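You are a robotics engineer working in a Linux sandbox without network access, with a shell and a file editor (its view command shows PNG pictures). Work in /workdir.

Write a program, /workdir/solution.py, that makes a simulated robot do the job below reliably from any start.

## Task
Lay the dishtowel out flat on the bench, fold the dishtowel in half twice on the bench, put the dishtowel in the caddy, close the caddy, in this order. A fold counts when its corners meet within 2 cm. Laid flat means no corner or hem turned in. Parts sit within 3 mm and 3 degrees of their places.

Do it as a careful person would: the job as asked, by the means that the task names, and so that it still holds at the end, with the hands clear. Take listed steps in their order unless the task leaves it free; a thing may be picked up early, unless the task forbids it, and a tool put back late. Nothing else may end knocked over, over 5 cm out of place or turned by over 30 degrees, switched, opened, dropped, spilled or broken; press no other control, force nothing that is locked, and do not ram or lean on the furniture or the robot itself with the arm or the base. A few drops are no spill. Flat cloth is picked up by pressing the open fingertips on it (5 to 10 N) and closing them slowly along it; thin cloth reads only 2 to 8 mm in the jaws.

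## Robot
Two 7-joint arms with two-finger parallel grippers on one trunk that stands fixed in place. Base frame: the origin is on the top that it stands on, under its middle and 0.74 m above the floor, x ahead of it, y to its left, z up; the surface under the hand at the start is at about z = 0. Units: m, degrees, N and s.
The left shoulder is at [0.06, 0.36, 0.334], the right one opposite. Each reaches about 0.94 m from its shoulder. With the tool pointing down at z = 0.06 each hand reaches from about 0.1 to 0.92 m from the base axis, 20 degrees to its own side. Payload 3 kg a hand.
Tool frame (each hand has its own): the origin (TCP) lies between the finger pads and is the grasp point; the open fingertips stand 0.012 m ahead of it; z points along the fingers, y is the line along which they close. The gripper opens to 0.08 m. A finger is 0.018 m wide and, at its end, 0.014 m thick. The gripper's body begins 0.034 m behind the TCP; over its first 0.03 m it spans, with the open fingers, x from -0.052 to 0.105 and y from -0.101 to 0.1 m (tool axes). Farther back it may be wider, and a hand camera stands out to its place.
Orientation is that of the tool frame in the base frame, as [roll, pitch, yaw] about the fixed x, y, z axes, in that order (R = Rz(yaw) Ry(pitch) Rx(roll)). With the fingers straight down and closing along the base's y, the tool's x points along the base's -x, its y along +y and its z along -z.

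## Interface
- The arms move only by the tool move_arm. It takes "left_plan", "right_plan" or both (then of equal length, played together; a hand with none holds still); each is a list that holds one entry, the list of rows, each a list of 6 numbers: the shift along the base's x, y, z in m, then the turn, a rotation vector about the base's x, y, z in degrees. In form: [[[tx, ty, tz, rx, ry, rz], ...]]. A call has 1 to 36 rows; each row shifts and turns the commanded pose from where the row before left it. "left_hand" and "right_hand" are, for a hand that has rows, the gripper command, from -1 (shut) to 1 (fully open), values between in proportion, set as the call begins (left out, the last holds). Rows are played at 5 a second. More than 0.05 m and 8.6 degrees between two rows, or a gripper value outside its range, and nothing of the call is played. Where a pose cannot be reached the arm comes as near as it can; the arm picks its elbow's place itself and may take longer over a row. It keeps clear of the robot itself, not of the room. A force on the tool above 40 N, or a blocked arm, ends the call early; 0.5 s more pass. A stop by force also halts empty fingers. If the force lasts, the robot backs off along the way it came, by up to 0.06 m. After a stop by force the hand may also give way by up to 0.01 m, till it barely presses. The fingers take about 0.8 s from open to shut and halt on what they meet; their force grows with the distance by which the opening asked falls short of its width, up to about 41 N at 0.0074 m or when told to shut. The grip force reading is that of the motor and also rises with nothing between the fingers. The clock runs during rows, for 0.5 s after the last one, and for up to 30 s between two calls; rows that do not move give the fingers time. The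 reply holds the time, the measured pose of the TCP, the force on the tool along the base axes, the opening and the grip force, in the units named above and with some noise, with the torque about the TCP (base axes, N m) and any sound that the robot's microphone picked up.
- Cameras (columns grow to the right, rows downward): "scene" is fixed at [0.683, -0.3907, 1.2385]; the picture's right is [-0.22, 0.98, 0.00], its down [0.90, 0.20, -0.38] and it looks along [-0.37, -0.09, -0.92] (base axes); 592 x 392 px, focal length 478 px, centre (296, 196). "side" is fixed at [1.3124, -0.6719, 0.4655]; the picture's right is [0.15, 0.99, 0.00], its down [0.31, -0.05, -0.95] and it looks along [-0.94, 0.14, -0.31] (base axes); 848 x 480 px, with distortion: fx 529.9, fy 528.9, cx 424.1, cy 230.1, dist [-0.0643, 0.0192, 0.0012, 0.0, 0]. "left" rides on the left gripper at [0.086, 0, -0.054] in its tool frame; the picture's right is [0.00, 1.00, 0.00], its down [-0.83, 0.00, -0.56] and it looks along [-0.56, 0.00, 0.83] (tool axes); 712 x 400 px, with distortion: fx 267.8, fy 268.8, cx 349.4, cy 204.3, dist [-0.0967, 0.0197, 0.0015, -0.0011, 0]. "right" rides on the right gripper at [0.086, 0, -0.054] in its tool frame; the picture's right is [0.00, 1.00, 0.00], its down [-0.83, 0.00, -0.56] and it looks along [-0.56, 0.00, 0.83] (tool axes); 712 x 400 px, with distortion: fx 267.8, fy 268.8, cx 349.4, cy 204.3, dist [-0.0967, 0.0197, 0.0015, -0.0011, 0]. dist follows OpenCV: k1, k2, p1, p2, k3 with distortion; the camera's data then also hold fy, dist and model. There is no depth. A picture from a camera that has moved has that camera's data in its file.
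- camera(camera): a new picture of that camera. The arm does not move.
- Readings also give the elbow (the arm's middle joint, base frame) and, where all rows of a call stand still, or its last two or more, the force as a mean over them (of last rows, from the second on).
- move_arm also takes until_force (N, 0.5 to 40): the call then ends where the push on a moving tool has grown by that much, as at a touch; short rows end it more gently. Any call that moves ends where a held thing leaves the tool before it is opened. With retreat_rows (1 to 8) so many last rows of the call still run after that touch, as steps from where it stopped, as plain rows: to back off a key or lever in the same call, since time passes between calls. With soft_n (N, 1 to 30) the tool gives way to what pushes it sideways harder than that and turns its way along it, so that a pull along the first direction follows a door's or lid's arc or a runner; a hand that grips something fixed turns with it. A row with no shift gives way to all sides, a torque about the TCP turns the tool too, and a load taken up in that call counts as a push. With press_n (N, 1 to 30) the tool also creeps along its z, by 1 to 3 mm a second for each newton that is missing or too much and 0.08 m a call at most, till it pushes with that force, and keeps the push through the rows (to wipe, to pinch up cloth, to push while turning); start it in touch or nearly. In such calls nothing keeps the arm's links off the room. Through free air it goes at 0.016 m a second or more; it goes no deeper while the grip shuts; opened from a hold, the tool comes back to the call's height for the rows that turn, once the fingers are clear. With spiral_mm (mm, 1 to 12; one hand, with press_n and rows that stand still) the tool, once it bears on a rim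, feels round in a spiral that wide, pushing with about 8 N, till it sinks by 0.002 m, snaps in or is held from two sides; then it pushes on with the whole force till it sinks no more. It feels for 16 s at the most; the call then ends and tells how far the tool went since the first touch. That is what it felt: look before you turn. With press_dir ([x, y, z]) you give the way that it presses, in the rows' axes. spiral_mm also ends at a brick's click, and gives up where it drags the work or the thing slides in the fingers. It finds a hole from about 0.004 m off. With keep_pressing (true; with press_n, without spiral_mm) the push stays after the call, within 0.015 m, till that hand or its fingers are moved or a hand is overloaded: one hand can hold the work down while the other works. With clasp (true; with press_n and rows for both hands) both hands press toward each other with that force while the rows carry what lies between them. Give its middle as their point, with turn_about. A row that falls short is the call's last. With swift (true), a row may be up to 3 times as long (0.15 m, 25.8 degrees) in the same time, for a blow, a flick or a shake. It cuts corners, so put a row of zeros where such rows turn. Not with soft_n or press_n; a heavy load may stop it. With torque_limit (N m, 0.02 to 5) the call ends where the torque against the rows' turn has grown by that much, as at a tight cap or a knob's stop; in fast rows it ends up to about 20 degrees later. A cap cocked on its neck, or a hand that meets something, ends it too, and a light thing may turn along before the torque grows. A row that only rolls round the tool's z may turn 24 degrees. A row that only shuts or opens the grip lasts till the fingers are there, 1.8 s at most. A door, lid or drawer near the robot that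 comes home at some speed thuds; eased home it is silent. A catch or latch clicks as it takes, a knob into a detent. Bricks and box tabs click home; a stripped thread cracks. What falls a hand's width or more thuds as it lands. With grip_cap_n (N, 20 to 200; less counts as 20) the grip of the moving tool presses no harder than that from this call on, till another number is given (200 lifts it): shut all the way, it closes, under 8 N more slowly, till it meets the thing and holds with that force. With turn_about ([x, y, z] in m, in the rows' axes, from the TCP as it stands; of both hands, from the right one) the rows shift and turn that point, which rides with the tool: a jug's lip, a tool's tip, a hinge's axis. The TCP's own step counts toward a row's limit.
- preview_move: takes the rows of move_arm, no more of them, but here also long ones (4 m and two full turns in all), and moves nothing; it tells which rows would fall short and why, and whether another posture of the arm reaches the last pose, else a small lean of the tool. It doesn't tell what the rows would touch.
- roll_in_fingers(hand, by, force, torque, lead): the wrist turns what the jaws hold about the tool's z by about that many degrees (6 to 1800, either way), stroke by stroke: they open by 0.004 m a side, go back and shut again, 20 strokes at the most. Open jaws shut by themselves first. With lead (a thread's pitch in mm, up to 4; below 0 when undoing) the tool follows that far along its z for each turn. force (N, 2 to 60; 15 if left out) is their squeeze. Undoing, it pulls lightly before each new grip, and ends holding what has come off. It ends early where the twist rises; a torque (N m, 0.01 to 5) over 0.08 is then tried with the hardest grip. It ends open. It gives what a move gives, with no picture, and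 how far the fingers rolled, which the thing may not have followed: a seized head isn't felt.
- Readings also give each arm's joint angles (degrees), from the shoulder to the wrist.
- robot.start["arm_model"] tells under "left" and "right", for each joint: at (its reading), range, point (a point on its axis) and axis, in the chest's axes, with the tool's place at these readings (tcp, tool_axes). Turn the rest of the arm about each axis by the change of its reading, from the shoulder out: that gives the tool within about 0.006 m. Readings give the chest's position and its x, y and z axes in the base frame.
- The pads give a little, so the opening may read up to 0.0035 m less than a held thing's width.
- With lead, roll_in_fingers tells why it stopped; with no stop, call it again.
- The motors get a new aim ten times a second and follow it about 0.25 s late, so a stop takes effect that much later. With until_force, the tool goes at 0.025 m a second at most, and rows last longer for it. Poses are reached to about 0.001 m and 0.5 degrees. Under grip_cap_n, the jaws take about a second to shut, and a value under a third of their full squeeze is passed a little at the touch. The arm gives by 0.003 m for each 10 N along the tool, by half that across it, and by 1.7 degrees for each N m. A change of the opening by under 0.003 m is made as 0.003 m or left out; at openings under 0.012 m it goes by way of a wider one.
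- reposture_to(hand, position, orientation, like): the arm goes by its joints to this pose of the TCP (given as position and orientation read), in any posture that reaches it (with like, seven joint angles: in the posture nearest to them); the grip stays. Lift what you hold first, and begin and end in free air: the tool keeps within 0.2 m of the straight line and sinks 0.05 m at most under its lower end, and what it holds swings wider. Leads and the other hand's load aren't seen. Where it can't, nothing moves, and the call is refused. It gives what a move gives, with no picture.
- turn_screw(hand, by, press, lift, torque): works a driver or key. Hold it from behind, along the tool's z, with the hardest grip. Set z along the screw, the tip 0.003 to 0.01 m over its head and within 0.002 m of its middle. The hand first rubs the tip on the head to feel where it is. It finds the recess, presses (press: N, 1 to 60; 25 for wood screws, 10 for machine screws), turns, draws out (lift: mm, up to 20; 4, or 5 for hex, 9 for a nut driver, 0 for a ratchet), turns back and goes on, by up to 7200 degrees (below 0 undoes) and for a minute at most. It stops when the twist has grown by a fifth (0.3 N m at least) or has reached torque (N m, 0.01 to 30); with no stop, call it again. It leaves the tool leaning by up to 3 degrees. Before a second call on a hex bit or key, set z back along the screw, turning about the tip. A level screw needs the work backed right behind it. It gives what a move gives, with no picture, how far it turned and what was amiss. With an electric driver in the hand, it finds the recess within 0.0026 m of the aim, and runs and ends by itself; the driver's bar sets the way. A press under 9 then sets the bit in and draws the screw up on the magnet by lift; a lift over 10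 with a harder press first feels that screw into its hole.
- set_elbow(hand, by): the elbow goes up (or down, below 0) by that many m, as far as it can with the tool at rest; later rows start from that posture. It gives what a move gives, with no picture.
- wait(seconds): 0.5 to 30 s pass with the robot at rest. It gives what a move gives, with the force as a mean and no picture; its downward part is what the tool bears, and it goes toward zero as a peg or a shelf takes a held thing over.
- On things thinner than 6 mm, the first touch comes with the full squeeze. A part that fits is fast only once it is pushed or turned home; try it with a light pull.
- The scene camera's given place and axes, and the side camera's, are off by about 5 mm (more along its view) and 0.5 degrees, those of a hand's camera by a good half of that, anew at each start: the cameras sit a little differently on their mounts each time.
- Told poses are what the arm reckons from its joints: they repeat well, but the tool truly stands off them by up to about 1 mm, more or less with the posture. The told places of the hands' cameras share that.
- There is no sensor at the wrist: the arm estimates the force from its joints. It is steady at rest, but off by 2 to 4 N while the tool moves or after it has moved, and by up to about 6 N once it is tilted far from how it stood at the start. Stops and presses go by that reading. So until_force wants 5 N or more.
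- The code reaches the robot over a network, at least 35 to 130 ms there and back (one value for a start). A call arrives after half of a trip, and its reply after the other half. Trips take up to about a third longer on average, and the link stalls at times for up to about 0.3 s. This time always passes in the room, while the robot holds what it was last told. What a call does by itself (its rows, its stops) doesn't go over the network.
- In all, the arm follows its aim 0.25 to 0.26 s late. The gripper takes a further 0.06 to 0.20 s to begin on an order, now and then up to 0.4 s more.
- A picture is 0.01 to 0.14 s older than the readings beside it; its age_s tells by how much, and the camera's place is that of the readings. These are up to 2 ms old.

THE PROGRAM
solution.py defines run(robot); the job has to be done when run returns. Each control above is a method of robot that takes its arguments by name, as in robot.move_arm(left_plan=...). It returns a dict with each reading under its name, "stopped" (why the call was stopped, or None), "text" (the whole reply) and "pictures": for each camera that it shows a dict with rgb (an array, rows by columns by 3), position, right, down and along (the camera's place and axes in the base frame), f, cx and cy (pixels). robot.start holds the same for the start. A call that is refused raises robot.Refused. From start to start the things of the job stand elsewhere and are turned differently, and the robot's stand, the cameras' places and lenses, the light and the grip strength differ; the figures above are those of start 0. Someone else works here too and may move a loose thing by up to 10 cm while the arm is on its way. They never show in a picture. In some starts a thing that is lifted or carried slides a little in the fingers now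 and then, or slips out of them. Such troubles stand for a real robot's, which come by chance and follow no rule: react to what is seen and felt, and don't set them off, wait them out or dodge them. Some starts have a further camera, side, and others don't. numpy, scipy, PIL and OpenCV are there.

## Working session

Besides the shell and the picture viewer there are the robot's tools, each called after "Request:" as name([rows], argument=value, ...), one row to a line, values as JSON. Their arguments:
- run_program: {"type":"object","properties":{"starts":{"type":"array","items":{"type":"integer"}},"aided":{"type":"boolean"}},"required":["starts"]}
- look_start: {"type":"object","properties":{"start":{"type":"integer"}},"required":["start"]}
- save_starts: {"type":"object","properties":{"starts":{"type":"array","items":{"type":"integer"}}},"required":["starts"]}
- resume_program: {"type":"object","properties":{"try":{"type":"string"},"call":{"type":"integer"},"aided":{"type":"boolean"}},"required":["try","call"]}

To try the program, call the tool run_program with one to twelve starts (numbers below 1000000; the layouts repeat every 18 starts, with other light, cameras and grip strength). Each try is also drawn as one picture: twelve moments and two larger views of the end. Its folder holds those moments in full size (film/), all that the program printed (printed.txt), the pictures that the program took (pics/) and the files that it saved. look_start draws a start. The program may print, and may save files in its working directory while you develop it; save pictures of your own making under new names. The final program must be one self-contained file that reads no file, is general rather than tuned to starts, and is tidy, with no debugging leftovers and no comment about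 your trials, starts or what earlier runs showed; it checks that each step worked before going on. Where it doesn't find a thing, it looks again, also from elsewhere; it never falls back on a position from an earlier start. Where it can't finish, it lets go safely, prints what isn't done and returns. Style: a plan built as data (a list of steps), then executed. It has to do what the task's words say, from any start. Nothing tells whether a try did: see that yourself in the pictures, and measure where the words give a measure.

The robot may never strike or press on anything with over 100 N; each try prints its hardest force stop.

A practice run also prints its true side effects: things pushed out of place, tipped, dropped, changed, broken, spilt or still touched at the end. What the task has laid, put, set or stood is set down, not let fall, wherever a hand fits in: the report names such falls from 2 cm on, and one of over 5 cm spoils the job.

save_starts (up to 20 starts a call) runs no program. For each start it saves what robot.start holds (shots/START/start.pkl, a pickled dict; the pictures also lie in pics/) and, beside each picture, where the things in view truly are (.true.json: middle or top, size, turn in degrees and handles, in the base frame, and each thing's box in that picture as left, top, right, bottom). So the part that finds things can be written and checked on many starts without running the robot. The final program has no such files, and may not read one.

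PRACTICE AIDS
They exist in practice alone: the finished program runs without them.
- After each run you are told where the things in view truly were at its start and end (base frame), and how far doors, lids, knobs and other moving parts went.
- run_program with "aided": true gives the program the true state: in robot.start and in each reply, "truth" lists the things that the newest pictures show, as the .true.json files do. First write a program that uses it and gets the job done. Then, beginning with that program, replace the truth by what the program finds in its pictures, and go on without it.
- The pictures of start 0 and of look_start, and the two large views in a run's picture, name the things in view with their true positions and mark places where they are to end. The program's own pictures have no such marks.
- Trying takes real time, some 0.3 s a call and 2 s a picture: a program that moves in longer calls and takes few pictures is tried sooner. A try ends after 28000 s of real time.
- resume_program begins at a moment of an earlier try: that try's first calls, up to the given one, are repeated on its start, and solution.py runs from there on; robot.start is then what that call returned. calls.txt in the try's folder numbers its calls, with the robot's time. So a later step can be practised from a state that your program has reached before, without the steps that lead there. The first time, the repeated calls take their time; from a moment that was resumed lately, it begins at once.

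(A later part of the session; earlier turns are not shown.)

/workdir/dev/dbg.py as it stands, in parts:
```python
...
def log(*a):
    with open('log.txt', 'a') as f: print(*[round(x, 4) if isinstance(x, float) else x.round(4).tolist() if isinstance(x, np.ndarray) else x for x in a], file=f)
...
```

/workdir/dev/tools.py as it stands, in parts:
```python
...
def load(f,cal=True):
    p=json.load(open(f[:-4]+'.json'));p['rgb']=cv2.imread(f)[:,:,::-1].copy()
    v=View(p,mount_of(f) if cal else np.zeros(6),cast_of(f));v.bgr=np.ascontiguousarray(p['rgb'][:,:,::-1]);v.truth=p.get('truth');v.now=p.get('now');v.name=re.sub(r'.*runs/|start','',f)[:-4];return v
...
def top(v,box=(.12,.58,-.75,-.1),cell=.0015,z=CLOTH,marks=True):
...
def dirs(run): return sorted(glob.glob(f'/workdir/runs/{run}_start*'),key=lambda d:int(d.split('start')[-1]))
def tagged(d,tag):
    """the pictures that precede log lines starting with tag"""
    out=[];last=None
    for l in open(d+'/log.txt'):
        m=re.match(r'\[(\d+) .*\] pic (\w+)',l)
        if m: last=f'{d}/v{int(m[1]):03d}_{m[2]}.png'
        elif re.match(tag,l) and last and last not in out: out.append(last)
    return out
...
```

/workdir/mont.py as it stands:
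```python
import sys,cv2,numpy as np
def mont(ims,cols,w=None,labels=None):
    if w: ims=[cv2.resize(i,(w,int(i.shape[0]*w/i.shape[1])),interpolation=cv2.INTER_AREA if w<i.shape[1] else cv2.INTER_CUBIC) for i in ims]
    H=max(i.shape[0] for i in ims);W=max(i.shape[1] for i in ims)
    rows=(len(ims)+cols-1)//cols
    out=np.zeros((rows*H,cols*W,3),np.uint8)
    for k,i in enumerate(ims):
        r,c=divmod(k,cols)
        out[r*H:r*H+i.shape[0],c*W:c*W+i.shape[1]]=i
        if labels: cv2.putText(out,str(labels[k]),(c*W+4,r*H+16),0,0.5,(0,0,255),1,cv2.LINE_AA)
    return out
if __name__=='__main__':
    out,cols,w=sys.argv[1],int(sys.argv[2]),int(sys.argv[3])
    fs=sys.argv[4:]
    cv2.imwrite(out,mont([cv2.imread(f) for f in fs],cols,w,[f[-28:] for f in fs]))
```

```bash
cd /workdir && sed -n 331,578p src/c_job.py; cat dev/dbg.py; cat dev/tools.py; cat build sm lg; cat dev/resume.py; ls dev
```

```text
        for _ in range(9):
            towel = self.find_towel()
            log_corners('flat?')  # dev
            if self.crease_grips(towel):
                return
            hem = self.open_hem(towel)
            if not hem:
                backward = self.take_long_hem(towel)
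                log('LAY', 'backward' if backward else 'forward', 'first')  # dev
                self.lay_by_hem(backward)
            elif towel.overhangs(hem["left"].tip, hem["right"].tip):
                log('LAY draw first')  # dev
                self.draw_back(hem)
            else:
                self.lay_again(towel, hem)
        raise Trouble("the towel does not lie flat")

    # ------------------------------------------------------------ folding

    def crease_grips(self, towel):
        """Grips at the middles of the short hems; None unless the towel lies flat and handy."""
        centre, along = towel.oblong()[:2]
        inset, shift, twist, gap = FOLD_VARIANTS[START % len(FOLD_VARIANTS)]  # dev
        if not towel.is_flat() or along[1] < 0.9:
            return None
        front, grips = heading(bearing(along) - 90), {}
        for hand, sign in (("left", 1), ("right", -1)):
            middle = (towel.end(sign * along, front) + towel.end(sign * along, -front)) / 2
            poses = (at(middle - sign * inset * along + shift * front, FINGERTIP + 1.5 * CLOTH,
                        bearing(along) - 180 + twist, lean) for lean in (0, -10))
            grips[hand] = next((pose for pose in poses if self.free(hand, pose)), None)
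        return grips if all(grips.values()) else None

    def fold_lengthwise(self):
        """Lifts the towel by its middle line, so that it hangs double, and lays it down so."""
        grips = self.crease_grips(self.find_towel())
        if not grips:
            raise Spoilt("the towel no longer lies flat")
        self.pinch(grips, FOLD_VARIANTS[START % len(FOLD_VARIANTS)][3])
        self.check_hold(HANDS)
        span, left_y = apart(grips["left"].p, grips["right"].p), LEFT_END - 0.015
        self.carry({hand: [at((x, y), z, -90) for x, z in CREASE_WAY]
                    for hand, y in (("left", left_y), ("right", left_y - span))}, step=0.03)
        self.release(HANDS)
        self.towel_spot = WORK + [0.01, 0.0]

    def find_folded(self, size, layers):
        towel = self.find_towel(layers * CLOTH)
        log_corners('folded %d' % layers); log_spread(layers)  # dev
        if np.abs(np.subtract(towel.oblong()[2:], size)).max() > 0.035 or towel.oblong()[1][1] < 0.9:
            raise Spoilt("the towel is not folded as it should be")
        close_ups(self, towel, layers)  # dev
        return towel

    def fold_across(self):
        """Carries the strip's left end over onto its right end."""
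        strip = self.find_folded(TOWEL / [1, 2], 2)
        along = strip.oblong()[1]
        yaw = bearing(along) - 90
        front, gap = heading(yaw), 0.055
        inset = TOWEL[1] / 4 * front
        self.pinch({"right": at(strip.end(along, front) - inset - (gap / 2 - 0.003) * along, 0.02, yaw, 0, -6)}, gap)
        self.check_hold(["right"])
        middle = strip.end(-along, front) - inset + (TOWEL[0] / 2 + 0.017) * along
        self.carry({"right": [at(middle + 0.09 * along, 0.08, yaw), at(middle, 0.166, yaw)]}, step=0.03)
        end = self.outline(self.picture("right"), 2 * CLOTH).end(-along, front) - inset
        log('END', end + inset)  # dev
        goal = end + (gap - 0.002) * along
        self.carry({"right": [at(end + 0.125 * along, 0.09, yaw, 0, 8), at(goal, 0.042, yaw, 0, 12)]}, step=0.03)
        log('GOAL', goal)  # dev
        self.arms.rest(["right"], gap=0.05)
        self.arms.move({"right": [at(goal - 0.023 * along, 0.06, yaw), at(goal - 0.043 * along, 0.11, yaw)]})
        self.towel_spot = end + TOWEL[0] / 4 * along

    # ------------------------------------------------------------ caddy and lid

    def take(self, hand, pose, gap, width):
        """Comes down on a rigid part that should read about this width in the jaws."""
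        self.arms.travel({hand: lifted(pose, 0.12)}, gap)
        self.arms.move({hand: lifted(pose, pose.p[2] + 0.028)})
        if self.arms.move({hand: pose}, step=0.005, feel=6):
            raise Trouble("something is in the way of the fingers")
        self.arms.rest([hand], gap=0.0)
        if not width[0] < self.arms.gap(hand) < width[1]:
            raise Trouble("the fingers missed their hold")

    def slide_caddy(self, goal, tolerance):
        """Slides the caddy along the bench by a long wall, aiming off by as much as the last slide missed."""
        def hold(box):
            return at(box.centre + (BOX[1] / 2 - 0.0015) * heading(box.yaw + 90), 0.048, box.yaw, -10)

        aim = goal
        for count in range(5):
            caddy = self.find_box("caddy")
            if mismatch(caddy, goal) < tolerance + 0.001 * max(count - 1, 0):
                return caddy
            if count and mismatch(caddy, goal) < 0.008:
                aim = Box(aim.centre + 0.7 * (goal.centre - caddy.centre), aim.yaw + 0.7 * (goal.yaw - caddy.yaw))
            self.park("right")
            self.take("left", hold(caddy), 0.03, (0.0012, 0.008))
            shares = np.linspace(0, 1, 2 + int(abs(aim.yaw - caddy.yaw) / 7))[1:]
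            self.carry({"left": [hold(Box(caddy.centre + t * (aim.centre - caddy.centre),
                                          caddy.yaw + t * (aim.yaw - caddy.yaw))) for t in shares]}, step=0.025)
            self.arms.rest(["left"], gap=0.03)
            self.boxes["caddy"] = goal
        raise Trouble("the caddy does not stay where it is put")

    def take_lid(self, lid, level=0.0):
        """Takes the lid by its handle. Returns a function that gives the hand's pose for a place of the lid."""
        self.take("right", at(lid.centre, level + HANDLE_HEIGHT, lid.yaw), 0.05, (0.01, 0.022))
        grip = self.arms.pose("right")
        ahead = (grip.p[:2] - lid.centre) @ heading(lid.yaw)
        return lambda centre, z, yaw: at(centre + ahead * heading(yaw), grip.p[2] - level + z, yaw)

    def lower_lid(self, pose, reserve=0.004):
        """Lowers the lid until it rests. Returns how far above the pose that is."""
        self.carry({"right": lifted(pose, pose.p[2] - reserve)}, step=0.002, feel=6)
        return self.arms.position("right")[2] - pose.p[2]

    def leave_lid(self):
        self.arms.rest(["right"], gap=0.05)
        self.arms.rise(["right"], 0.14)

    def put_lid_aside(self, holding, way):
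        """Carries the lid along a way, turns it where it has room, and sets it down."""
        spot = LID_ASIDE.centre
        self.carry({"right": way + [holding(way[-1].p[:2], 0.008, 0.0), holding(spot, 0.008, 0.0)]}, step=0.025)
        self.lower_lid(holding(spot, 0.0, 0.0), 0.012)
        self.leave_lid()
        self.boxes["lid"] = LID_ASIDE

    def survey(self):
        """Finds the caddy and its lid, and from several views how the right camera sits."""
        caddy = self.find_box("caddy")
        shapes = []
        for z, yaw in ((0.29, 0), (0.24, 90), (0.34, 170)):
            shapes += [shape for shape in self.look(caddy.centre, z, yaw).teal_shapes()
                       if apart(shape.rough.centre, caddy.centre) < 0.03]
        if len(shapes) < 3:
            raise Trouble("the caddy has not kept its place")
        self.mounts["right"] = camera_mount(shapes, caddy, BOX_HEIGHTS["caddy"])
        log('MOUNT', self.mounts['right'] * 1000, [round(s.fit(BOX_HEIGHTS['caddy'])[1] * 1000, 2) for s in shapes])  # dev
        self.caddy_home = self.find_box("caddy")

    def make_room(self):
        self.slide_caddy(CADDY_IN_LINE, 0.02)
        for _ in range(3):
            lid = self.find_box("lid")
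            if box_corners(lid)[:, 1].max() < FREE_Y:
                return
            holding, clearing = self.take_lid(lid), np.array([LID_ASIDE.centre[0], max(lid.centre[1], -0.76)])
            self.put_lid_aside(holding, [holding(lid.centre, 0.008, lid.yaw), holding(clearing, 0.008, lid.yaw)])
        raise Trouble("the lid is in the way")

    def stow(self):
        """Draws the folded towel by its fold into the caddy, which stands in line with it."""
        size = TOWEL / 2
        caddy = self.slide_caddy(CADDY_IN_LINE, 0.02)
        packet = self.find_folded(size, 4)
        centre, along = packet.oblong()[:2]
        front, gap = heading(bearing(along) - 90), 0.06
        spine = centre + ((packet.end(along, front) - centre) @ along) * along
        self.pinch({"right": at(spine - (gap / 2 - 0.003) * along, 0.025, bearing(front), 0, -12)}, gap)
        self.check_hold(["right"])
        self.carry({"right": [at(caddy.centre - shift * heading(caddy.yaw), z, caddy.yaw + 90, 0,
                                 -12 * min(1, (z - 0.02) / 0.06)) for shift, z in STOW_WAY]}, step=0.02)
        self.arms.rest(["right"], gap=0.04)
        self.towel_spot = caddy.centre
        self.find_folded(size, 5)
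        if SPY.t < 600 and not getattr(self, 'again', 0): self.again = 1; raise Spoilt('practice')  # dev

    def return_caddy(self):
        self.slide_caddy(self.caddy_home, 0.0025)
        log_spread(6)  # dev

    def is_closed(self, caddy):
        """Whether the lid lies level in its seat, with no part of the caddy showing beside it."""
        for shape in self.look(caddy.centre, 0.25).teal_shapes():
            if apart(shape.rough.centre, caddy.centre) < 0.05:
                box = shape.fit((0.0, RIM + 0.004))[0]
                off = np.percentile(np.abs(shape.misfit(box, (0.0, RIM + 0.004))), 92)
                log('LID off', off * 1000, apart(box.centre, caddy.centre) * 1000, true('caddy lid')['foot_top_z'] if true('caddy lid') else '')  # dev
                return off < 0.0015
        return False

    def close_caddy(self):
        """Sets the lid on the caddy, feeling for its seat; a lid that finds none goes back onto the bench."""
        caddy, lid = self.find_box("caddy"), self.find_box("lid")
        holding, yaw, above = self.take_lid(lid), caddy.yaw, RIM + 0.008
        beside = np.array([LID_ASIDE.centre[0], box_corners(caddy)[:, 1].min() - 0.14])
        self.carry({"right": [holding(lid.centre, 0.008, lid.yaw), holding(beside, 0.008, yaw), holding(beside, above, yaw),
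                              holding(caddy.centre, above, yaw)]}, step=0.03)
        for shift in [np.zeros(2)] + [0.0018 * heading(angle) for angle in (0, 180, 90, 270, 45, 225, 135, 315)]:
            self.carry({"right": holding(caddy.centre + shift, RIM + 0.003, yaw)})
            height = self.lower_lid(holding(caddy.centre + shift, LID_SEAT, yaw))
            log('LID height', height * 1000)  # dev
            if abs(height) < 0.002:
                self.leave_lid()
                if self.is_closed(caddy):
                    log_spread(9)  # dev
                    return
                holding = self.take_lid(caddy, RIM)
                break
        self.put_lid_aside(holding, [holding(caddy.centre, above + 0.008, yaw), holding(beside, above + 0.008, yaw)])
        raise Trouble("the lid does not go into its seat")

    def withdraw(self):
        for hand in HANDS:
            self.park(hand)


# ---------------------------------------------------------------- the plan

Step = namedtuple("Step", "what action")

PLAN = [
    Step("find the caddy", Job.survey),
    Step("make room on the bench", Job.make_room),
    Step("lay the towel flat", Job.lay_flat),
    Step("fold the towel once", Job.fold_lengthwise),
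    Step("fold the towel again", Job.fold_across),
    Step("put the towel in the caddy", Job.stow),
    Step("put the caddy back in its place", Job.return_caddy),
    Step("close the caddy", Job.close_caddy),
    Step("take the hands away", Job.withdraw),
]
FRESH_START = 1
MOST_SETBACKS = 20


def run(robot):
    robot = Spy(robot)  # dev
    job, index, setbacks = Job(robot), 0, 0
    while index < len(PLAN):
        try:
            log('STEP', PLAN[index].what)  # dev
            PLAN[index].action(job)
            index += 1
        except Trouble as trouble:
            log('TROUBLE', type(trouble).__name__, trouble)  # dev
            job.let_go()
            setbacks += 1
            if isinstance(trouble, Spoilt):
                index = FRESH_START
            if setbacks > MOST_SETBACKS:
                print(f"Stopped: {trouble}. Not done: {', '.join(step.what for step in PLAN[index:])}.")
                return
        except Enough: return  # dev


import time as _time, json as _json, os as _os, re as _re
START = int((_re.findall(r'start(\d+)', _os.getcwd()) or [0])[0])
RUN = int((_re.findall(r'runs.(\d+)', _os.getcwd()) or [0])[0])
_T0 = _time.time()
SPY = None
LIMIT = 900
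class Enough(Exception): pass
def log(*a):
    with open('log.txt', 'a') as f: print(*[round(x, 4) if isinstance(x, float) else x.round(4).tolist() if isinstance(x, np.ndarray) else x for x in a], file=f)
def true(name='dishtowel'):
    t = SPY.truth
    if isinstance(t, dict): t = t['things']
    for x in t or []:
        if x['name'] == name: return x
def log_corners(tag):
    t = true()
    if t: log('TRUE', tag, (np.array(t['own_corners']) * 1000).round().astype(int).tolist(), t['lies_open'], t['top_z'])
def log_spread(n):
    t = true()
    if not t: return
    C = np.array(t['own_corners']) * 1000
    if n == 2:
        C = C[np.argsort(C[:, 1])]; o = []
        for P in (C[:2], C[2:]):
            P = P[np.argsort(P[:, 2])]; o.append((P[1, :2] - P[0, :2]).round().astype(int).tolist())
        log('SPREAD', 2, str(o).replace(' ', ''))
    else: log('SPREAD', n, '=%.0f' % np.linalg.norm(C[:, None, :2] - C[:, :2], axis=2).max())
def log_box(kind, box):
    t = true('caddy' if kind == 'caddy' else 'caddy lid')
    log('BOX', kind, box.centre, box.yaw, *(['err', (box.centre - t['centre'][:2]) * 1000, near(box.yaw - t['yaw'] + 90, 0, 180), 'z', t['centre'][2], t['tilt']] if t else []))
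class Spy:
    """development wrapper: logs every call"""
    def __init__(s, robot):
        global SPY
        SPY = s
        s._r = robot; s.start = robot.start; s.Refused = robot.Refused; s.n = 0; s.now = {}; s.truth = robot.start.get('truth'); s.t = robot.start['time']
    def __getattr__(s, name):
        def call(**k):
            try: r = getattr(s._r, name)(**k)
            except s.Refused as e:
                log('REFUSED', name, str(e)[:200]); raise
            s.n += 1
            if s.t - s.start['time'] > LIMIT: raise Enough
            if r.get('truth'): s.truth = r['truth']
            s.t = r.get('time', s.t); s.now.update({a: b for a, b in r.items() if a.endswith(('_position', '_orientation', '_gap'))})
            head = f"[{s.n} t={s.t:.1f} rt={_time.time()-_T0:.0f}]"
            if name == 'camera':
                t = true()
                log(head, 'pic', k['camera'], *([t['own_corners'], t['lies_open'], t['top_z']] if t else []))
                p = r['pictures'][k['camera']]
                cv2.imwrite(f"v{s.n:03d}_{k['camera']}.png", np.ascontiguousarray(p['rgb'][:, :, ::-1]))
                _json.dump({**{a: np.asarray(b).tolist() for a, b in p.items() if a != 'rgb'}, 'truth': s.truth,
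                            'now': s.now},
                           open(f"v{s.n:03d}_{k['camera']}.json", 'w'))
            elif name == 'preview_move': log(head, r['text'])
            else:
                hs = [h for h in ('left', 'right') if h + '_plan' in k or k.get('hand') == h] or ['left', 'right']
                o = {a: b for a, b in k.items() if not a.endswith('_plan') and a not in ('position', 'orientation', 'like')}
                extra = [l for l in r['text'].split('\n') if l and not l.startswith(('time', 'left_', 'right_', 'chest', 'stopped')) and 'joints allow' not in l]
                log(head, *[f"{h[0].upper()}{np.round(r[h+'_position'],4 if 'until_force' in k or 'press_n' in k else 3).tolist()} F{r[h+'_contact_force'][2]} g{r[h+'_finger_gap']*1000:.1f}/{r[h+'_finger_force']:.0f} j{r[h+'_joint angles'][2]:.0f},{r[h+'_joint angles'][5]:.0f}" for h in hs],
                    ' '.join(f'{a}={b:.2f}' if isinstance(b,float) else f'{a}={b}' for a, b in o.items()), ('STOP ' + r['stopped'][8:75]) if r['stopped'] else '', *[l[l.find('(')+1:][:130] if 'out of reach' in l else l for l in extra])
                if (r['stopped'] and 'as much as' not in r['stopped']) or any('out of reach' in l for l in extra): log('    joints', *[r[h+'_joint angles'] for h in hs])
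            return r
        return call
def side_picture():
    if 'side' in SPY.start['pictures']: SPY.camera(camera='side')


def close_ups(job, towel, layers):
    along = towel.oblong()[1]; front = heading(bearing(along) - 90)
    for sign in ((-1, 1) if layers == 2 else (-1,)):
        job.look(towel.end(sign * along, front) + [0.01, 0], 0.11); log('CLOSE', layers, sign)


import sys,glob,json,re,os
sys.path.insert(0,'/workdir')
from mont import mont
exec(open('/workdir/src/a_motion.py').read()+open('/workdir/src/b_vision.py').read())
def mount_of(f):
    try: t=open(os.path.dirname(f)+'/log.txt').read()
    except OSError: return np.zeros(6)
    m=re.findall(r'MOUNT (\[.*?\])',t)
    return np.array(json.loads(m[-1]))/1000 if m and f.endswith('right.png') else np.zeros(6)
_casts={}
def cast_of(f):
    g=sorted(glob.glob(os.path.dirname(f)+'/v*_'+f.split('_')[-1]))[0]
    if g not in _casts: _casts[g]=colour_cast({'rgb':cv2.imread(g)[:,:,::-1]}) if 'side' not in g else np.ones(3)
    return _casts[g]
def load(f,cal=True):
    p=json.load(open(f[:-4]+'.json'));p['rgb']=cv2.imread(f)[:,:,::-1].copy()
    v=View(p,mount_of(f) if cal else np.zeros(6),cast_of(f));v.bgr=np.ascontiguousarray(p['rgb'][:,:,::-1]);v.truth=p.get('truth');v.now=p.get('now');v.name=re.sub(r'.*runs/|start','',f)[:-4];return v
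def thing(v,name='dishtowel'):
    t=v.truth
    if isinstance(t,dict): t=t['things']
    for x in t or []:
        if x['name']==name: return x
def top(v,box=(.12,.58,-.75,-.1),cell=.0015,z=CLOTH,marks=True):
    im=v.from_above(v.bgr,(box[0],box[2]),(box[1],box[3]),z,cell)
    im=np.clip(im*(190/max(np.percentile(im,80),1)),0,255).astype(np.uint8)
    t=thing(v)
    if t and marks:
        for i,c in enumerate(t['own_corners']):
            q=v.on_level(v.sights(v.project(np.array([c]))),z)[0]
            q=(int((q[1]-box[2])/cell),int((q[0]-box[0])/cell));cv2.circle(im,q,2,(0,0,255),-1);cv2.putText(im,str(i),(q[0]+3,q[1]),0,.4,(255,0,0))
    return im
def dirs(run): return sorted(glob.glob(f'/workdir/runs/{run}_start*'),key=lambda d:int(d.split('start')[-1]))
def tagged(d,tag):
    """the pictures that precede log lines starting with tag"""
    out=[];last=None
    for l in open(d+'/log.txt'):
        m=re.match(r'\[(\d+) .*\] pic (\w+)',l)
        if m: last=f'{d}/v{int(m[1]):03d}_{m[2]}.png'
        elif re.match(tag,l) and last and last not in out: out.append(last)
    return out
def sheet(fs,cols=4,out='/workdir/m1.png',raw=None,**k):
    V=[load(f) for f in fs]
    cv2.imwrite(out,mont([v.bgr if raw else top(v,**k) for v in V],cols,raw,[v.name for v in V]))
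#!/bin/bash
cd /workdir
if [ "$1" = final ]; then cat src/a_motion.py src/b_vision.py src/c_job.py | grep -v '# dev$' > solution.py
else cat src/a_motion.py src/b_vision.py dev/dbg.py src/c_job.py $1 > solution.py; fi
python3 -c "import ast;ast.parse(open('solution.py').read())" && wc solution.py
#!/usr/bin/env python3
import sys,glob,re
for d in sorted(glob.glob(f'/workdir/runs/{sys.argv[1]}_start*'),key=lambda d:int(d.split('start')[-1])):
    o=[];t='0';why=''
    for l in open(d+'/log.txt'):
        w=l.split()
        if not w: continue
        m=re.match(r'\[(\d+) t=([\d.]+)',l)
        if m:
            n,t=m[1],m[2]; k=re.search(r'row \d+[^:]*: ([^;]*)',l); why=k[1][:26] if k and 'changed' not in k[1] else ''
            if 'passed its limit' in l: o.append('FORCE')
        elif w[0]=='HANG': o.append('H%d/%d'%(float(w[1])*100,float(w[2])*100))
        elif w[0]=='TIP': o.append('T%.0f'%float(w[3]))
        elif w[0]=='SPAN': o.append('S%d'%(float(w[1])*100))
        elif w[0]=='LAY': o.append(w[1][:4].upper()+('*' if w[2]=='again' else ''))
        elif w[0]=='TOWEL': o.append('(%d%%)'%(float(w[1])*100))
        elif w[0]=='TROUBLE': o.append(f'!{n}:'+' '.join(w[2:]).replace('the ','').replace(' of its pose','').replace(' hand','')[:32]+(f'<{why}>' if why else '')+'!')
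        elif w[0]=='STEP' and w[1] not in('find','make','lay'): o.append(f'|{n}:'+w[1]+' '+w[-1]+'|')
        elif w[0] in('SPREAD','LID','NOTE'): o.append(l.strip())
    print(d.split('start')[-1],f't={t}',' '.join(o))
#!/bin/bash
sed 's/ rt=[0-9]*//; s/ \(left\|right\)_hand=[-0-9.]*//g; s/, /,/g; s/STOP in row [0-9]* ([a-z ]*): the force on the tool changed.*/TOUCH/' runs/$1/log.txt | cut -c1-${2:-190}


import glob as _glob
def preset(robot, src):
    robot = Spy(robot)
    job = Job(robot)
    d = f'/workdir/runs/{src:03d}_start{START}'
    t = open(d + '/log.txt').read()
    job.mounts['right'] = np.array(_json.loads(_re.findall(r'MOUNT (\[.*?\])', t)[-1])) / 1000
    for h in HANDS:
        g = sorted(_glob.glob(f'{d}/v*_{h}.png'))
        if g: job.casts[h] = colour_cast({'rgb': cv2.imread(g[0])[:, :, ::-1]})
    log('MOUNT', job.mounts['right'] * 1000)
    m = _re.findall(r'BOX caddy \[(.*?), (.*?)\] (\S+)', t)[1]
    job.caddy_home = job.boxes['caddy'] = Box(np.array([float(m[0]), float(m[1])]), float(m[2]))
    job.boxes['lid'] = LID_ASIDE
    job.towel_spot = WORK
    return job
closeups.py
core.py
dbg.py
e1.py
e10.py
e11.py
e2.py
e3.py
e4.py
e5.py
e6.py
e7.py
e8.py
e9.py
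ed.py
geo.py
kin.py
lays.py
lib0.py
p1.py
resume.py
tools.py
x1.py
x2.py
x3.py
```

```bash
cd /workdir && ./sm 052; cat dev/closeups.py; cat mont.py
```

```text
112 t=905.1 (31%) H35/34 (33%) H32/31 (40%) H44/46 T106 (46%) H43/42 T2 S36 FORW S31 (80%) DRAW (78%) BACK* S33 (100%) FORW* S33 (83%) DRAW (102%) |205:fold once| (102%) |216:fold again| (51%) SPREAD 2 [[3,-9],[9,-9]] |234:put caddy| (25%) SPREAD 4 =11 (24%) SPREAD 5 =19 !252:practice! (26%) H34/33 (41%) H41/40 (46%) H42/41 T3 S33 S34 S33 !346:no long hem came to! (39%) H37/35 (38%) H42/41 T103 (47%) H38/37 (30%) H46/44 T3 S42 FORW S31 (96%)
113 t=764.5 (32%) H43/44 T8 S38 S38 BACK S33 (96%) FORW* S33 (88%) DRAW (101%) BACK* S33 (100%) |148:fold once| (100%) |159:fold again| (45%) SPREAD 2 [[-39,11],[46,-7]] |177:put caddy| (23%) SPREAD 4 =57 (22%) SPREAD 5 =72 !196:practice! (24%) H25/23 (25%) H22/19 (23%) H37/36 (37%) H45/43 T3 S39 FORW S31 (102%) DRAW (101%) |298:fold once| (101%) |309:fold again| (51%) SPREAD 2 [[9,2],[7,-3]] |326:put caddy| (25%) SPREAD 4 =16 (25%) SPREAD 5 =20 |344:put place| SPREAD 6 =19 |357:close caddy| LID height 4.3 LID height 4.0 LID height 0.0 LID off 0.919 0.4226 [0.047, 0.083] SPREAD 9 =20 |376:take away|
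114 t=901.0 !33:fingers missed their hold! (31%) H45/44 T3 S40 FORW S29 (78%) H46/46 T2 !114:stopped in row 3 (left): held th<the held thing left the to>! (53%) H44/43 T4 S38 FORW S29 !158:left fell short<the arm would meet the oth>! (48%) H46/46 T4 S42 FORW S31 (99%) BACK* S33 (100%) |226:fold once| (100%) |237:fold again| (49%) SPREAD 2 [[-10,-9],[-5,-8]] |254:put caddy| (25%) SPREAD 4 =12 (25%) SPREAD 5 =17 !273:practice! (28%) H24/23 (29%) H29/28 (30%) H32/31 (36%) H43/43 T106 (43%) H42/41 T3 S35 FORW S29 (50%) H44/44 T102 (51%) H43/42 T102 (51%)
115 t=900.5 (30%) H35/34 (37%) H40/39 (45%) H47/46 T109 (55%) H26/26 (38%) H46/45 T113 (60%) H39/39 (48%) !149:no corner of towel came to! (48%) H42/41 T2 S33 S34 S33 !208:no long hem came to! (42%) H38/36 (41%) H41/40 (51%) H42/41 T110 (53%) H40/37 (45%) H42/41 T102 (50%) H47/47 T113 (46%) !329:no corner of towel came to! (46%) H46/46 T7 S40 S39 NOTE miss BACK S28 (80%) FORW* S32 (99%) BACK* S33 (100%) |433:fold once| (100%)
116 t=900.6 !32:fingers missed their hold! (30%) H36/35 (41%) H48/46 T3 S44 S43 BACK S31 (100%) FORW* S32 (88%) DRAW (102%) |155:fold once| (102%) |167:fold again| (49%) SPREAD 2 [[-57,8],[14,0]] |184:put caddy| (25%) SPREAD 4 =62 (24%) SPREAD 5 =32 !202:practice! (27%) H35/34 (47%) H42/41 T9 S33 S35 S35 FORW S30 (67%) H44/44 T110 (54%) H45/45 T103 (42%) H42/40 T101 (53%) H44/43 T2 S39 S39 S39 FORW S30 (100%) BACK* S33
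117 t=902.4 (32%) NOTE miss (32%) H45/45 T9 !67:left fell short<the arm would meet the oth>! (45%) H37/37 (39%) H47/46 T1 S42 FORW S30 (92%) H46/45 T11 S39 FORW S29 (90%) BACK* S32 (92%) FORW* S32 (86%) DRAW (102%) |228:fold once| (102%) |239:fold again| (50%) SPREAD 2 [[6,0],[9,-1]] |257:put caddy| (25%) SPREAD 4 =11 (24%) SPREAD 5 =17 !275:practice! (27%) H35/34 (45%) H46/46 T103 (49%) H42/41 T3 S36 FORW S30 (44%) H31/30 (33%) H35/34 (41%) H44/43 T3 S35 FORW S29 (45%)
118 t=901.4 (32%) H44/44 T12 S38 FORW S27 (71%) H47/46 T11 S41 FORW S28 (89%) BACK* S32 (99%) FORW* S33 (86%) DRAW (103%) |173:fold once| (103%) |184:fold again| (51%) SPREAD 2 [[13,-10],[13,-13]] |201:put caddy| (26%) SPREAD 4 =18 (25%) SPREAD 5 =19 !219:practice! (27%) H36/35 (45%) H41/40 (54%) H43/41 T4 S36 S36 S34 !314:no long hem came to! (31%) H41/40 (53%) H43/42 T2 S38 FORW S30 (100%) BACK* S33 (101%) |401:fold once| (101%) |412:fold again| (49%) SPREAD 2 [[-4,-8],[11,-9]] |429:put caddy| (25%) SPREAD 4 =13 (24%) SPREAD 5 =16 |447:put place|
119 t=900.8 !35:fingers missed their hold! (32%) NOTE miss (35%) !64:stopped in row 14 (right): held <the held thing left the to>! (30%) H41/41 (47%) H43/43 T103 (47%) H46/46 T10 S41 S41 BACK S30 (76%) FORW* S32 (102%) DRAW (101%) !186:reposture_to was refused: it fou<the arm would meet the oth>! (101%) FORW* S32 (85%) DRAW (102%) |221:fold once| (102%) |232:fold again| (49%) SPREAD 2 [[1,-5],[67,-1]] |249:put caddy| (26%) SPREAD 4 =65 (25%) SPREAD 5 =57 !268:practice! (27%) H24/23 (25%) H29/28 (27%) H35/34 (35%) H43/43 T13 S37 S37 !351:left fell short<the arm would meet the oth>! (41%) H30/30 (33%) H40/39 (57%) H47/46 T3 S42 FORW S31 (95%)
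120 t=743.0 (32%) H42/42 T11 (45%) H45/44 T13 S37 S33 BACK S19 (72%) H44/44 T102 (49%) H45/44 T5 S33 S37 S38 FORW S30 (45%) H45/43 T2 S37 FORW S30 (74%) BACK* S32 (101%) |268:fold once| (100%) |279:fold again| (50%) SPREAD 2 [[-20,-7],[-8,-8]] |296:put caddy| (25%) SPREAD 4 =21 (25%) SPREAD 5 =24 |314:put place| SPREAD 6 =24 |338:close caddy| !346:fingers missed their hold! |349:close caddy| LID height -0.1 LID off 0.8092 0.1609 [0.047, 0.083] SPREAD 9 =24 |366:take away|
121 t=900.9 (31%) H35/35 (47%) H32/32 (42%) H46/47 T102 (42%) H47/47 T8 S40 FORW S30 (90%) BACK* S33 (102%) |154:fold once| (101%) |165:fold again| (51%) SPREAD 2 [[7,-3],[5,-2]] |182:put caddy| (25%) SPREAD 4 =10 (24%) SPREAD 5 =16 !200:practice! (27%) H34/33 (43%) H41/40 (46%) H42/41 T1 S33 S33 S31 !295:no long hem came to! (55%) H41/40 (46%) H43/43 T2 S37 FORW S30 (98%) BACK* S33 (101%) |380:fold once| (101%) |391:fold again| (50%) SPREAD 2 [[7,-2],[2,-2]] |408:put caddy| (25%) SPREAD 4 =12 (25%) SPREAD 5 =15 |428:put place|
122 t=901.2 (32%) H34/33 (43%) NOTE miss (43%) H30/29 (38%) H46/45 T1 S39 S36 S31 FORW !148:left fell short<the arm would meet the oth>! (58%) H46/46 T105 (43%) H39/38 (34%) H40/40 (48%) H47/46 T103 (53%) H46/45 T3 S38 FORW S31 (85%) H45/44 T102 (50%) NOTE miss (49%) !313:stopped in row 3 (right): held t<the held thing left the to>! (47%) H44/44 T105 (44%) H42/41 T123 (39%) H46/46 T4 S40 S41 BACK S26 (89%) FORW* S28 (96%) BACK* S32 (99%)
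123 t=901.9 !32:fingers missed their hold! (31%) H45/44 T2 S40 FORW S29 (79%) H47/46 T105 (42%) H48/48 T3 S44 FORW S31 (95%) BACK* S33 (101%) |174:fold once| (101%) |185:fold again| (51%) SPREAD 2 [[5,-9],[12,-2]] |202:put caddy| (25%) SPREAD 4 =13 (25%) SPREAD 5 =27 !221:practice! (27%) H23/22 (26%) !250:stopped in row 3 (right): held t<the held thing left the to>! (28%) H30/30 (37%) H36/35 (37%) H47/46 T2 S43 FORW S31 (100%) BACK* S33 (101%) |343:fold once| (101%) |354:fold again| (51%) SPREAD 2 [[3,-9],[11,-5]] |371:put caddy| (25%) SPREAD 4 =12 (24%) SPREAD 5 =100 |390:put place| SPREAD 6 =100 |414:close caddy|
exec(open('/workdir/dev/tools.py').read())
def crop(v,p,half=110,scale=1.5):
    q=v.project(np.array([p]))[0]
    im=cv2.getRectSubPix(v.bgr,(2*half,2*half),(float(q[0]),float(q[1])))
    im=np.clip(im*(200/max(np.percentile(im,85),1)),0,255).astype(np.uint8)
    im=cv2.resize(im,None,fx=scale,fy=scale,interpolation=cv2.INTER_CUBIC)
    for i,c in enumerate(thing(v)['own_corners']):
        r=(v.project(np.array([c]))[0]-q+half)*scale
        if abs(r).max()<1000: cv2.circle(im,(int(r[0]),int(r[1])),1,(0,0,255),-1);cv2.putText(im,str(i),(int(r[0])+3,int(r[1])),0,.35,(255,0,0))
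    return im
if __name__=='__main__':
    ims=[]
    for r in (50,51):
        for k,f in enumerate(sorted(glob.glob(f'/workdir/runs/0{r}_start109/v*.png'))):
            v=load(f); ims.append(crop(v,[.468,-.64 if k<6 else -.24,.01]))
    cv2.imwrite('m1.png',mont(ims,5))
import sys,cv2,numpy as np
def mont(ims,cols,w=None,labels=None):
    if w: ims=[cv2.resize(i,(w,int(i.shape[0]*w/i.shape[1])),interpolation=cv2.INTER_AREA if w<i.shape[1] else cv2.INTER_CUBIC) for i in ims]
    H=max(i.shape[0] for i in ims);W=max(i.shape[1] for i in ims)
    rows=(len(ims)+cols-1)//cols
    out=np.zeros((rows*H,cols*W,3),np.uint8)
    for k,i in enumerate(ims):
        r,c=divmod(k,cols)
        out[r*H:r*H+i.shape[0],c*W:c*W+i.shape[1]]=i
        if labels: cv2.putText(out,str(labels[k]),(c*W+4,r*H+16),0,0.5,(0,0,255),1,cv2.LINE_AA)
    return out
if __name__=='__main__':
    out,cols,w=sys.argv[1],int(sys.argv[2]),int(sys.argv[3])
    fs=sys.argv[4:]
    cv2.imwrite(out,mont([cv2.imread(f) for f in fs],cols,w,[f[-28:] for f in fs]))
```

```bash
cd /workdir && cat > dev/corners.py <<'E'
import sys,re,glob,json,numpy as np
for run in sys.argv[1:]:
  for d in sorted(glob.glob(f'/workdir/runs/{run}_start*'),key=lambda d:int(d.split('start')[-1])):
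    order=None
    for l in open(d+'/log.txt'):
        m=re.match(r'TRUE folded (\d) (\[\[.*?\]\])',l)
        if not m: continue
        C=np.array(json.loads(m[2]))
        if m[1]=='2':
            o=np.argsort(C[:,1]); r=o[:2][np.argsort(C[o[:2],2])]; lf=o[2:][np.argsort(C[o[2:],2])]
            order=[r[0],r[1],lf[1],lf[0]]
            print(d.split('start')[-1],'strip R',(C[r[1]]-C[r[0]])[:2],'L',(C[lf[1]]-C[lf[0]])[:2])
        elif order is not None:
            P=C[order]; print('    ',m[1],'base',P[0],' '.join(str((p-P[0]).tolist()).replace(' ','') for p in P[1:]),'spread %.0f'%np.linalg.norm(P[:,None,:2]-P[:,:2],axis=2).max(), '3d %.0f'%np.linalg.norm(P[:,None]-P,axis=2).max())
E
python3 dev/corners.py 052
```

```text
112 strip R [ 3 -9] L [ 9 -9]
     4 base [ 461 -614    3] [3,-9,6] [10,-5,12] [1,2,18] spread 11 3d 18
     5 base [450 -33   8] [2,1,6] [9,4,11] [6,18,17] spread 19 3d 25
113 strip R [-39  11] L [46 -7]
     4 base [ 456 -630    3] [-39,9,0] [0,-2,7] [17,20,43] spread 57 3d 71
     5 base [460 -18  14] [-38,-11,-5] [-2,-2,6] [23,28,11] spread 72 3d 74
113 strip R [9 2] L [ 7 -3]
     4 base [ 470 -628    3] [9,3,5] [5,-7,7] [1,9,20] spread 16 3d 22
     5 base [458 -24   7] [11,3,4] [13,1,9] [10,17,19] spread 20 3d 27
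114 strip R [-10  -9] L [-5 -8]
     4 base [ 461 -631    3] [-9,-8,5] [-4,-10,13] [1,-1,21] spread 12 3d 21
     5 base [465 -26   7] [-5,0,6] [-3,-1,14] [4,14,20] spread 17 3d 25
116 strip R [-57   8] L [14  0]
     4 base [ 477 -633    3] [-62,6,0] [-17,-10,2] [-23,-2,20] spread 62 3d 62
     5 base [470 -20   7] [-31,-7,0] [-9,-3,11] [-15,10,24] spread 32 3d 33
117 strip R [6 0] L [ 9 -1]
     4 base [ 458 -641    3] [8,0,6] [7,-7,11] [5,4,17] spread 11 3d 18
     5 base [457 -25   8] [6,3,5] [8,1,11] [5,16,17] spread 17 3d 24
118 strip R [ 13 -10] L [ 13 -13]
     4 base [ 451 -615    3] [12,-8,4] [16,-9,9] [6,-1,23] spread 18 3d 24
     5 base [454 -26   7] [11,1,5] [15,2,10] [11,16,23] spread 19 3d 30
118 strip R [-4 -8] L [11 -9]
     4 base [ 455 -614    3] [-4,-8,3] [-1,-8,8] [-8,3,22] spread 13 3d 24
     5 base [451 -25   7] [0,-4,5] [3,-4,11] [1,12,20] spread 16 3d 23
119 strip R [ 1 -5] L [67 -1]
     4 base [ 473 -625    3] [2,-3,5] [7,-14,4] [-53,12,36] spread 65 3d 73
     5 base [466 -11   8] [3,3,5] [17,5,5] [-39,18,33] spread 57 3d 64
120 strip R [-20  -7] L [-8 -8]
     4 base [ 471 -630    3] [-20,-6,7] [-12,-9,12] [-9,11,19] spread 21 3d 24
     5 base [472 -16   7] [-10,5,6] [-4,6,11] [3,24,17] spread 24 3d 30
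121 strip R [ 7 -3] L [ 5 -2]
     4 base [ 456 -624    3] [7,-2,5] [7,-4,11] [4,6,22] spread 10 3d 23
     5 base [447 -30   7] [4,2,5] [4,0,11] [5,15,21] spread 16 3d 26
121 strip R [ 7 -2] L [ 2 -2]
     4 base [ 459 -622    3] [7,-3,8] [8,-8,16] [9,4,21] spread 12 3d 23
     5 base [455 -22   7] [5,-1,7] [5,-2,15] [7,13,21] spread 15 3d 26
123 strip R [ 5 -9] L [12 -2]
     4 base [ 468 -634    3] [5,-11,6] [8,-8,12] [1,1,18] spread 13 3d 18
     5 base [471 -26   7] [11,-1,6] [12,10,13] [6,26,17] spread 27 3d 32
123 strip R [ 3 -9] L [11 -5]
     4 base [ 463 -637    3] [4,-7,8] [3,-12,13] [-3,-2,19] spread 12 3d 19
     5 base [452 -26   8] [4,1,10] [-1,87,37] [-1,100,27] spread 100 3d 104
```

```bash
cd /workdir && ls runs/052_start113 | head -30; cat runs/052_start113/printed.txt | tail -30; python3 - <<'E'
import json,glob
f=sorted(glob.glob('/workdir/runs/052_start113/v*.json'))[-3]
print(json.dumps(json.load(open(f))['truth'])[:2500])
E
```

```text
calls.txt
film
film.png
log.txt
pics
printed.txt
solution.py
v003_right.json
v003_right.png
v005_right.json
v005_right.png
v007_right.json
v007_right.png
v009_right.json
v009_right.png
v011_right.json
v011_right.png
v013_right.json
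v013_right.png
v015_right.json
v015_right.png
v017_right.json
v017_right.png
v028_right.json
v028_right.png
v030_right.json
v030_right.png
v040_right.json
v040_right.png
v042_right.json
[{"name": "dishtowel", "centre": [0.327, -0.038, 0.016], "corners": [[0.43, -0.11, 0.02], [0.429, 0.038, 0.016], [0.223, 0.021, 0.022], [0.237, -0.115, 0.014]], "top_z": 0.035, "own_corners": [[0.413, 0.036, 0.026], [0.429, 0.026, 0.007], [0.426, 0.036, 0.011], [0.429, 0.038, 0.016]], "lies_open": 0.26}, {"name": "bench", "top": [0.152, -0.335, 0.0], "size": [1.49, 0.78], "yaw": 90.0}, {"name": "towel box", "top": [0.341, -0.04, 0.004], "size": [0.194, 0.254], "yaw": 89.0}, {"name": "caddy lid", "centre": [0.399, -0.809, 0.018], "size": [0.2, 0.26, 0.036], "yaw": -90.0, "tilt": 0, "foot_top_z": [0.0, 0.036]}, {"name": "caddy", "centre": [0.341, -0.04, 0.028], "size": [0.2, 0.26, 0.055], "yaw": 89.0, "tilt": 0, "foot_top_z": [0.0, 0.055]}]
```

```bash
cd /workdir && ./lg 052_start123 170 | sed -n '/^\[371 /,/^\[391 /p' | grep -v 'shape\|BOX' ; ./lg 052_start123 170 | sed -n '/^\[213 /,/^\[222 /p'; ./lg 052_start121 170 | sed -n '/^\[192 /,/^\[199 /p'; python3 - <<'E'
exec(open('dev/tools.py').read())
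fs=[]
for d in dirs('052'):
    fs+=tagged(d,'SPREAD 5')
V=[load(f) for f in fs]
cv2.imwrite('m1.png',mont([top(v,box=(.27,.51,-.09,.21),cell=.001,z=0.02) for v in V],5,None,[v.name[4:] for v in V]))
E
```

```text
[371 t=794.8] R[0.395,-0.633,0.111] F-1.0 g50.2/0 j-18,23  
STEP put the towel in the caddy
[372 t=799.6] R[0.43,0.062,0.299] F-0.6 g50.2/0 j19,78  
[373 t=799.6] pic right [[0.466,-0.649,0.016],[0.467,-0.644,0.011],[0.463,-0.637,0.003],[0.46,-0.639,0.022]] 0.27 0.029
[374 t=804.0] R[0.438,-0.54,0.309] F-1.2 g50.2/0 j-12,80  
[375 t=804.0] pic right [[0.466,-0.649,0.016],[0.467,-0.644,0.011],[0.463,-0.637,0.003],[0.46,-0.639,0.022]] 0.27 0.029
TOWEL 0.2563 [0.3981,-0.5385] [0.0651,0.9979] 0.2145 0.1496 [1.2,1.9,3.9,5.6]
TRUE folded 4 [[466,-649,16],[467,-644,11],[463,-637,3],[460,-639,22]] 0.27 0.029
SPREAD 4 =12
[376 t=806.0] R[0.516,-0.65,0.11] F0.5 g50.2/0 j-14,59  
[377 t=806.0] pic right [[0.466,-0.649,0.016],[0.467,-0.644,0.011],[0.463,-0.637,0.003],[0.46,-0.639,0.022]] 0.27 0.029
CLOSE 4 -1
PINCH {'right': [0.403,-0.462,0.025,-3.731,0.0,-12.0]}
[378 t=808.2] R[0.402,-0.461,0.109] F-1.2 g60.1/0 j-16,20 
[379 t=809.2] R[0.403,-0.462,0.038] F0.4 g60.1/0 j-20,8  
[380 t=810.1] R[0.403,-0.462,0.025] F2.6 g60.1/0 j-21,6  
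[381 t=811.7] R[0.4034,-0.4618,0.0221] F6.6 g60.1/0 j-22,5 press_n=9.00 
[382 t=813.5] R[0.4034,-0.462,0.0219] F8.5 g60.1/0 j-21,5 press_n=9.00 
[383 t=816.0] R[0.403,-0.463,0.021] F9.5 g16.5/26 j-22,5 
[384 t=823.7] R[0.391,0.144,0.033] F0.7 g14.2/19 j18,36  
[385 t=824.9] R[0.39,0.144,0.032] F0.6 g39.6/0 j19,35 
[386 t=826.1] R[0.39,0.143,0.109] F-1.1 g40.3/0 j24,42  
[387 t=827.8] R[0.43,0.064,0.31] F-3.0 g40.3/0 j32,79  
[388 t=827.8] pic right [[0.451,0.061,0.045],[0.456,-0.025,0.018],[0.452,-0.026,0.008],[0.451,0.074,0.035]] 0.26 0.057
TOWEL 0.2464 [0.3858,0.0813] [0.0375,0.9993] 0.206 0.1528 [1.7,2.1,5.3,5.6]
TRUE folded 5 [[451,61,45],[456,-25,18],[452,-26,8],[451,74,35]] 0.26 0.057
SPREAD 5 =100
[389 t=830.0] R[0.505,-0.023,0.11] F0.0 g40.3/0 j25,59  
[390 t=830.0] pic right [[0.451,0.061,0.045],[0.456,-0.025,0.018],[0.452,-0.026,0.008],[0.451,0.074,0.035]] 0.26 0.057
CLOSE 5 -1
STEP put the caddy back in its place
[391 t=832.0] R[0.429,0.062,0.301] F-0.9 g40.3/0 j32,78  
[213 t=463.5] R[0.4103,-0.4639,0.023] F9.4 g59.1/0 j-16,7 press_n=9.00 
[214 t=465.8] R[0.411,-0.464,0.022] F7.2 g12.5/27 j-17,7 
[215 t=473.4] R[0.389,0.142,0.033] F1.7 g11.6/26 j23,36  
[216 t=474.5] R[0.389,0.142,0.033] F1.9 g40.3/0 j23,36 
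[217 t=475.6] R[0.389,0.142,0.109] F-1.3 g40.6/0 j27,42  
[218 t=477.2] R[0.429,0.061,0.31] F-1.0 g40.6/0 j39,78  
[219 t=477.2] pic right [[0.483,-0.016,0.02],[0.482,-0.027,0.013],[0.471,-0.026,0.007],[0.477,0.0,0.024]] 0.26 0.036
TOWEL 0.2545 [0.3976,0.0704] [-0.1401,0.9901] 0.2125 0.1533 [2.0,3.9,4.2,6.7,9.0]
TRUE folded 5 [[483,-16,20],[482,-27,13],[471,-26,7],[477,0,24]] 0.26 0.036
SPREAD 5 =27
[220 t=479.3] R[0.52,-0.024,0.11] F-1.0 g40.6/0 j30,61  
[221 t=479.3] pic right [[0.483,-0.016,0.02],[0.482,-0.027,0.013],[0.471,-0.026,0.007],[0.477,0.0,0.024]] 0.26 0.036
CLOSE 5 -1
TROUBLE Spoilt practice
STEP make room on the bench
[222 t=481.4] R[0.43,0.061,0.301] F-0.2 g40.6/0 j38,78  
[192 t=410.4] R[0.3942,-0.447,0.024] F7.4 g60.1/0 j-35,-0 press_n=9.00 
[193 t=412.9] R[0.394,-0.448,0.023] F6.0 g14.9/25 j-37,-1 
[194 t=420.5] R[0.389,0.143,0.033] F0.4 g13.9/23 j6,33  
[195 t=421.7] R[0.389,0.143,0.033] F-0.4 g39.6/0 j6,33 
[196 t=423.4] R[0.388,0.143,0.109] F-0.8 g39.9/0 j8,41  
[197 t=425.0] R[0.428,0.06,0.31] F0.5 g39.9/0 j11,79  
[198 t=425.0] pic right [[0.447,-0.03,0.007],[0.452,-0.015,0.028],[0.451,-0.03,0.018],[0.451,-0.028,0.012]] 0.26 0.032
TOWEL 0.2487 [0.3828,0.0774] [0.0717,0.9974] 0.2083 0.15 [2.1,3.2,5.9,6.8]
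TRUE folded 5 [[447,-30,7],[452,-15,28],[451,-30,18],[451,-28,12]] 0.26 0.032
SPREAD 5 =16
[199 t=426.9] R[0.499,-0.03,0.11] F0.6 g39.9/0 j5,59  
```

View /workdir/m1.png

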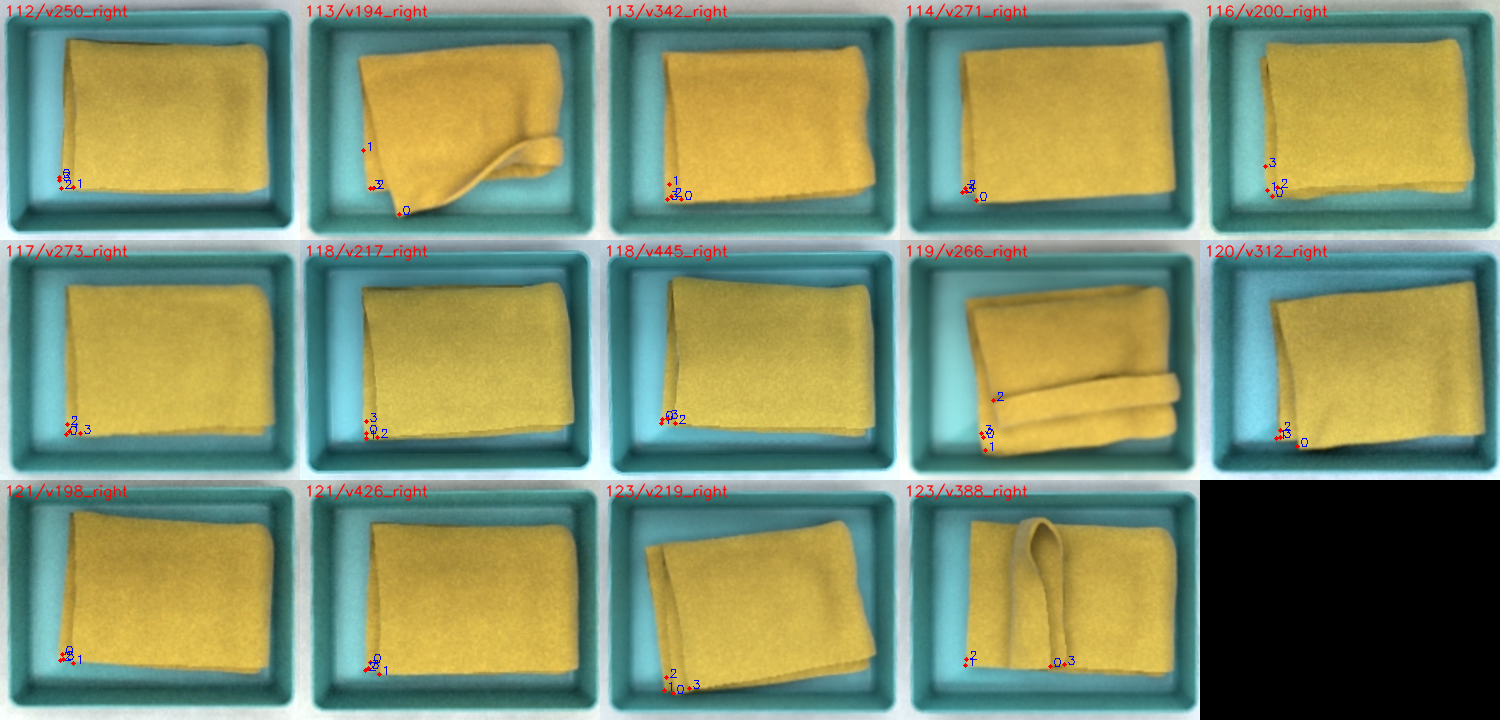

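```bash
cd /workdir && python3 - <<'E'
exec(open('dev/tools.py').read())
fs=[]
for d in dirs('052'):
    fs+=tagged(d,'SPREAD 2')
V=[load(f) for f in fs]
cv2.imwrite('m1.png',mont([top(v,box=(.29,.51,-.68,-.19),cell=.001,z=0.008) for v in V],3,None,[v.name[4:] for v in V]))
E
```

```text
(no output)
```

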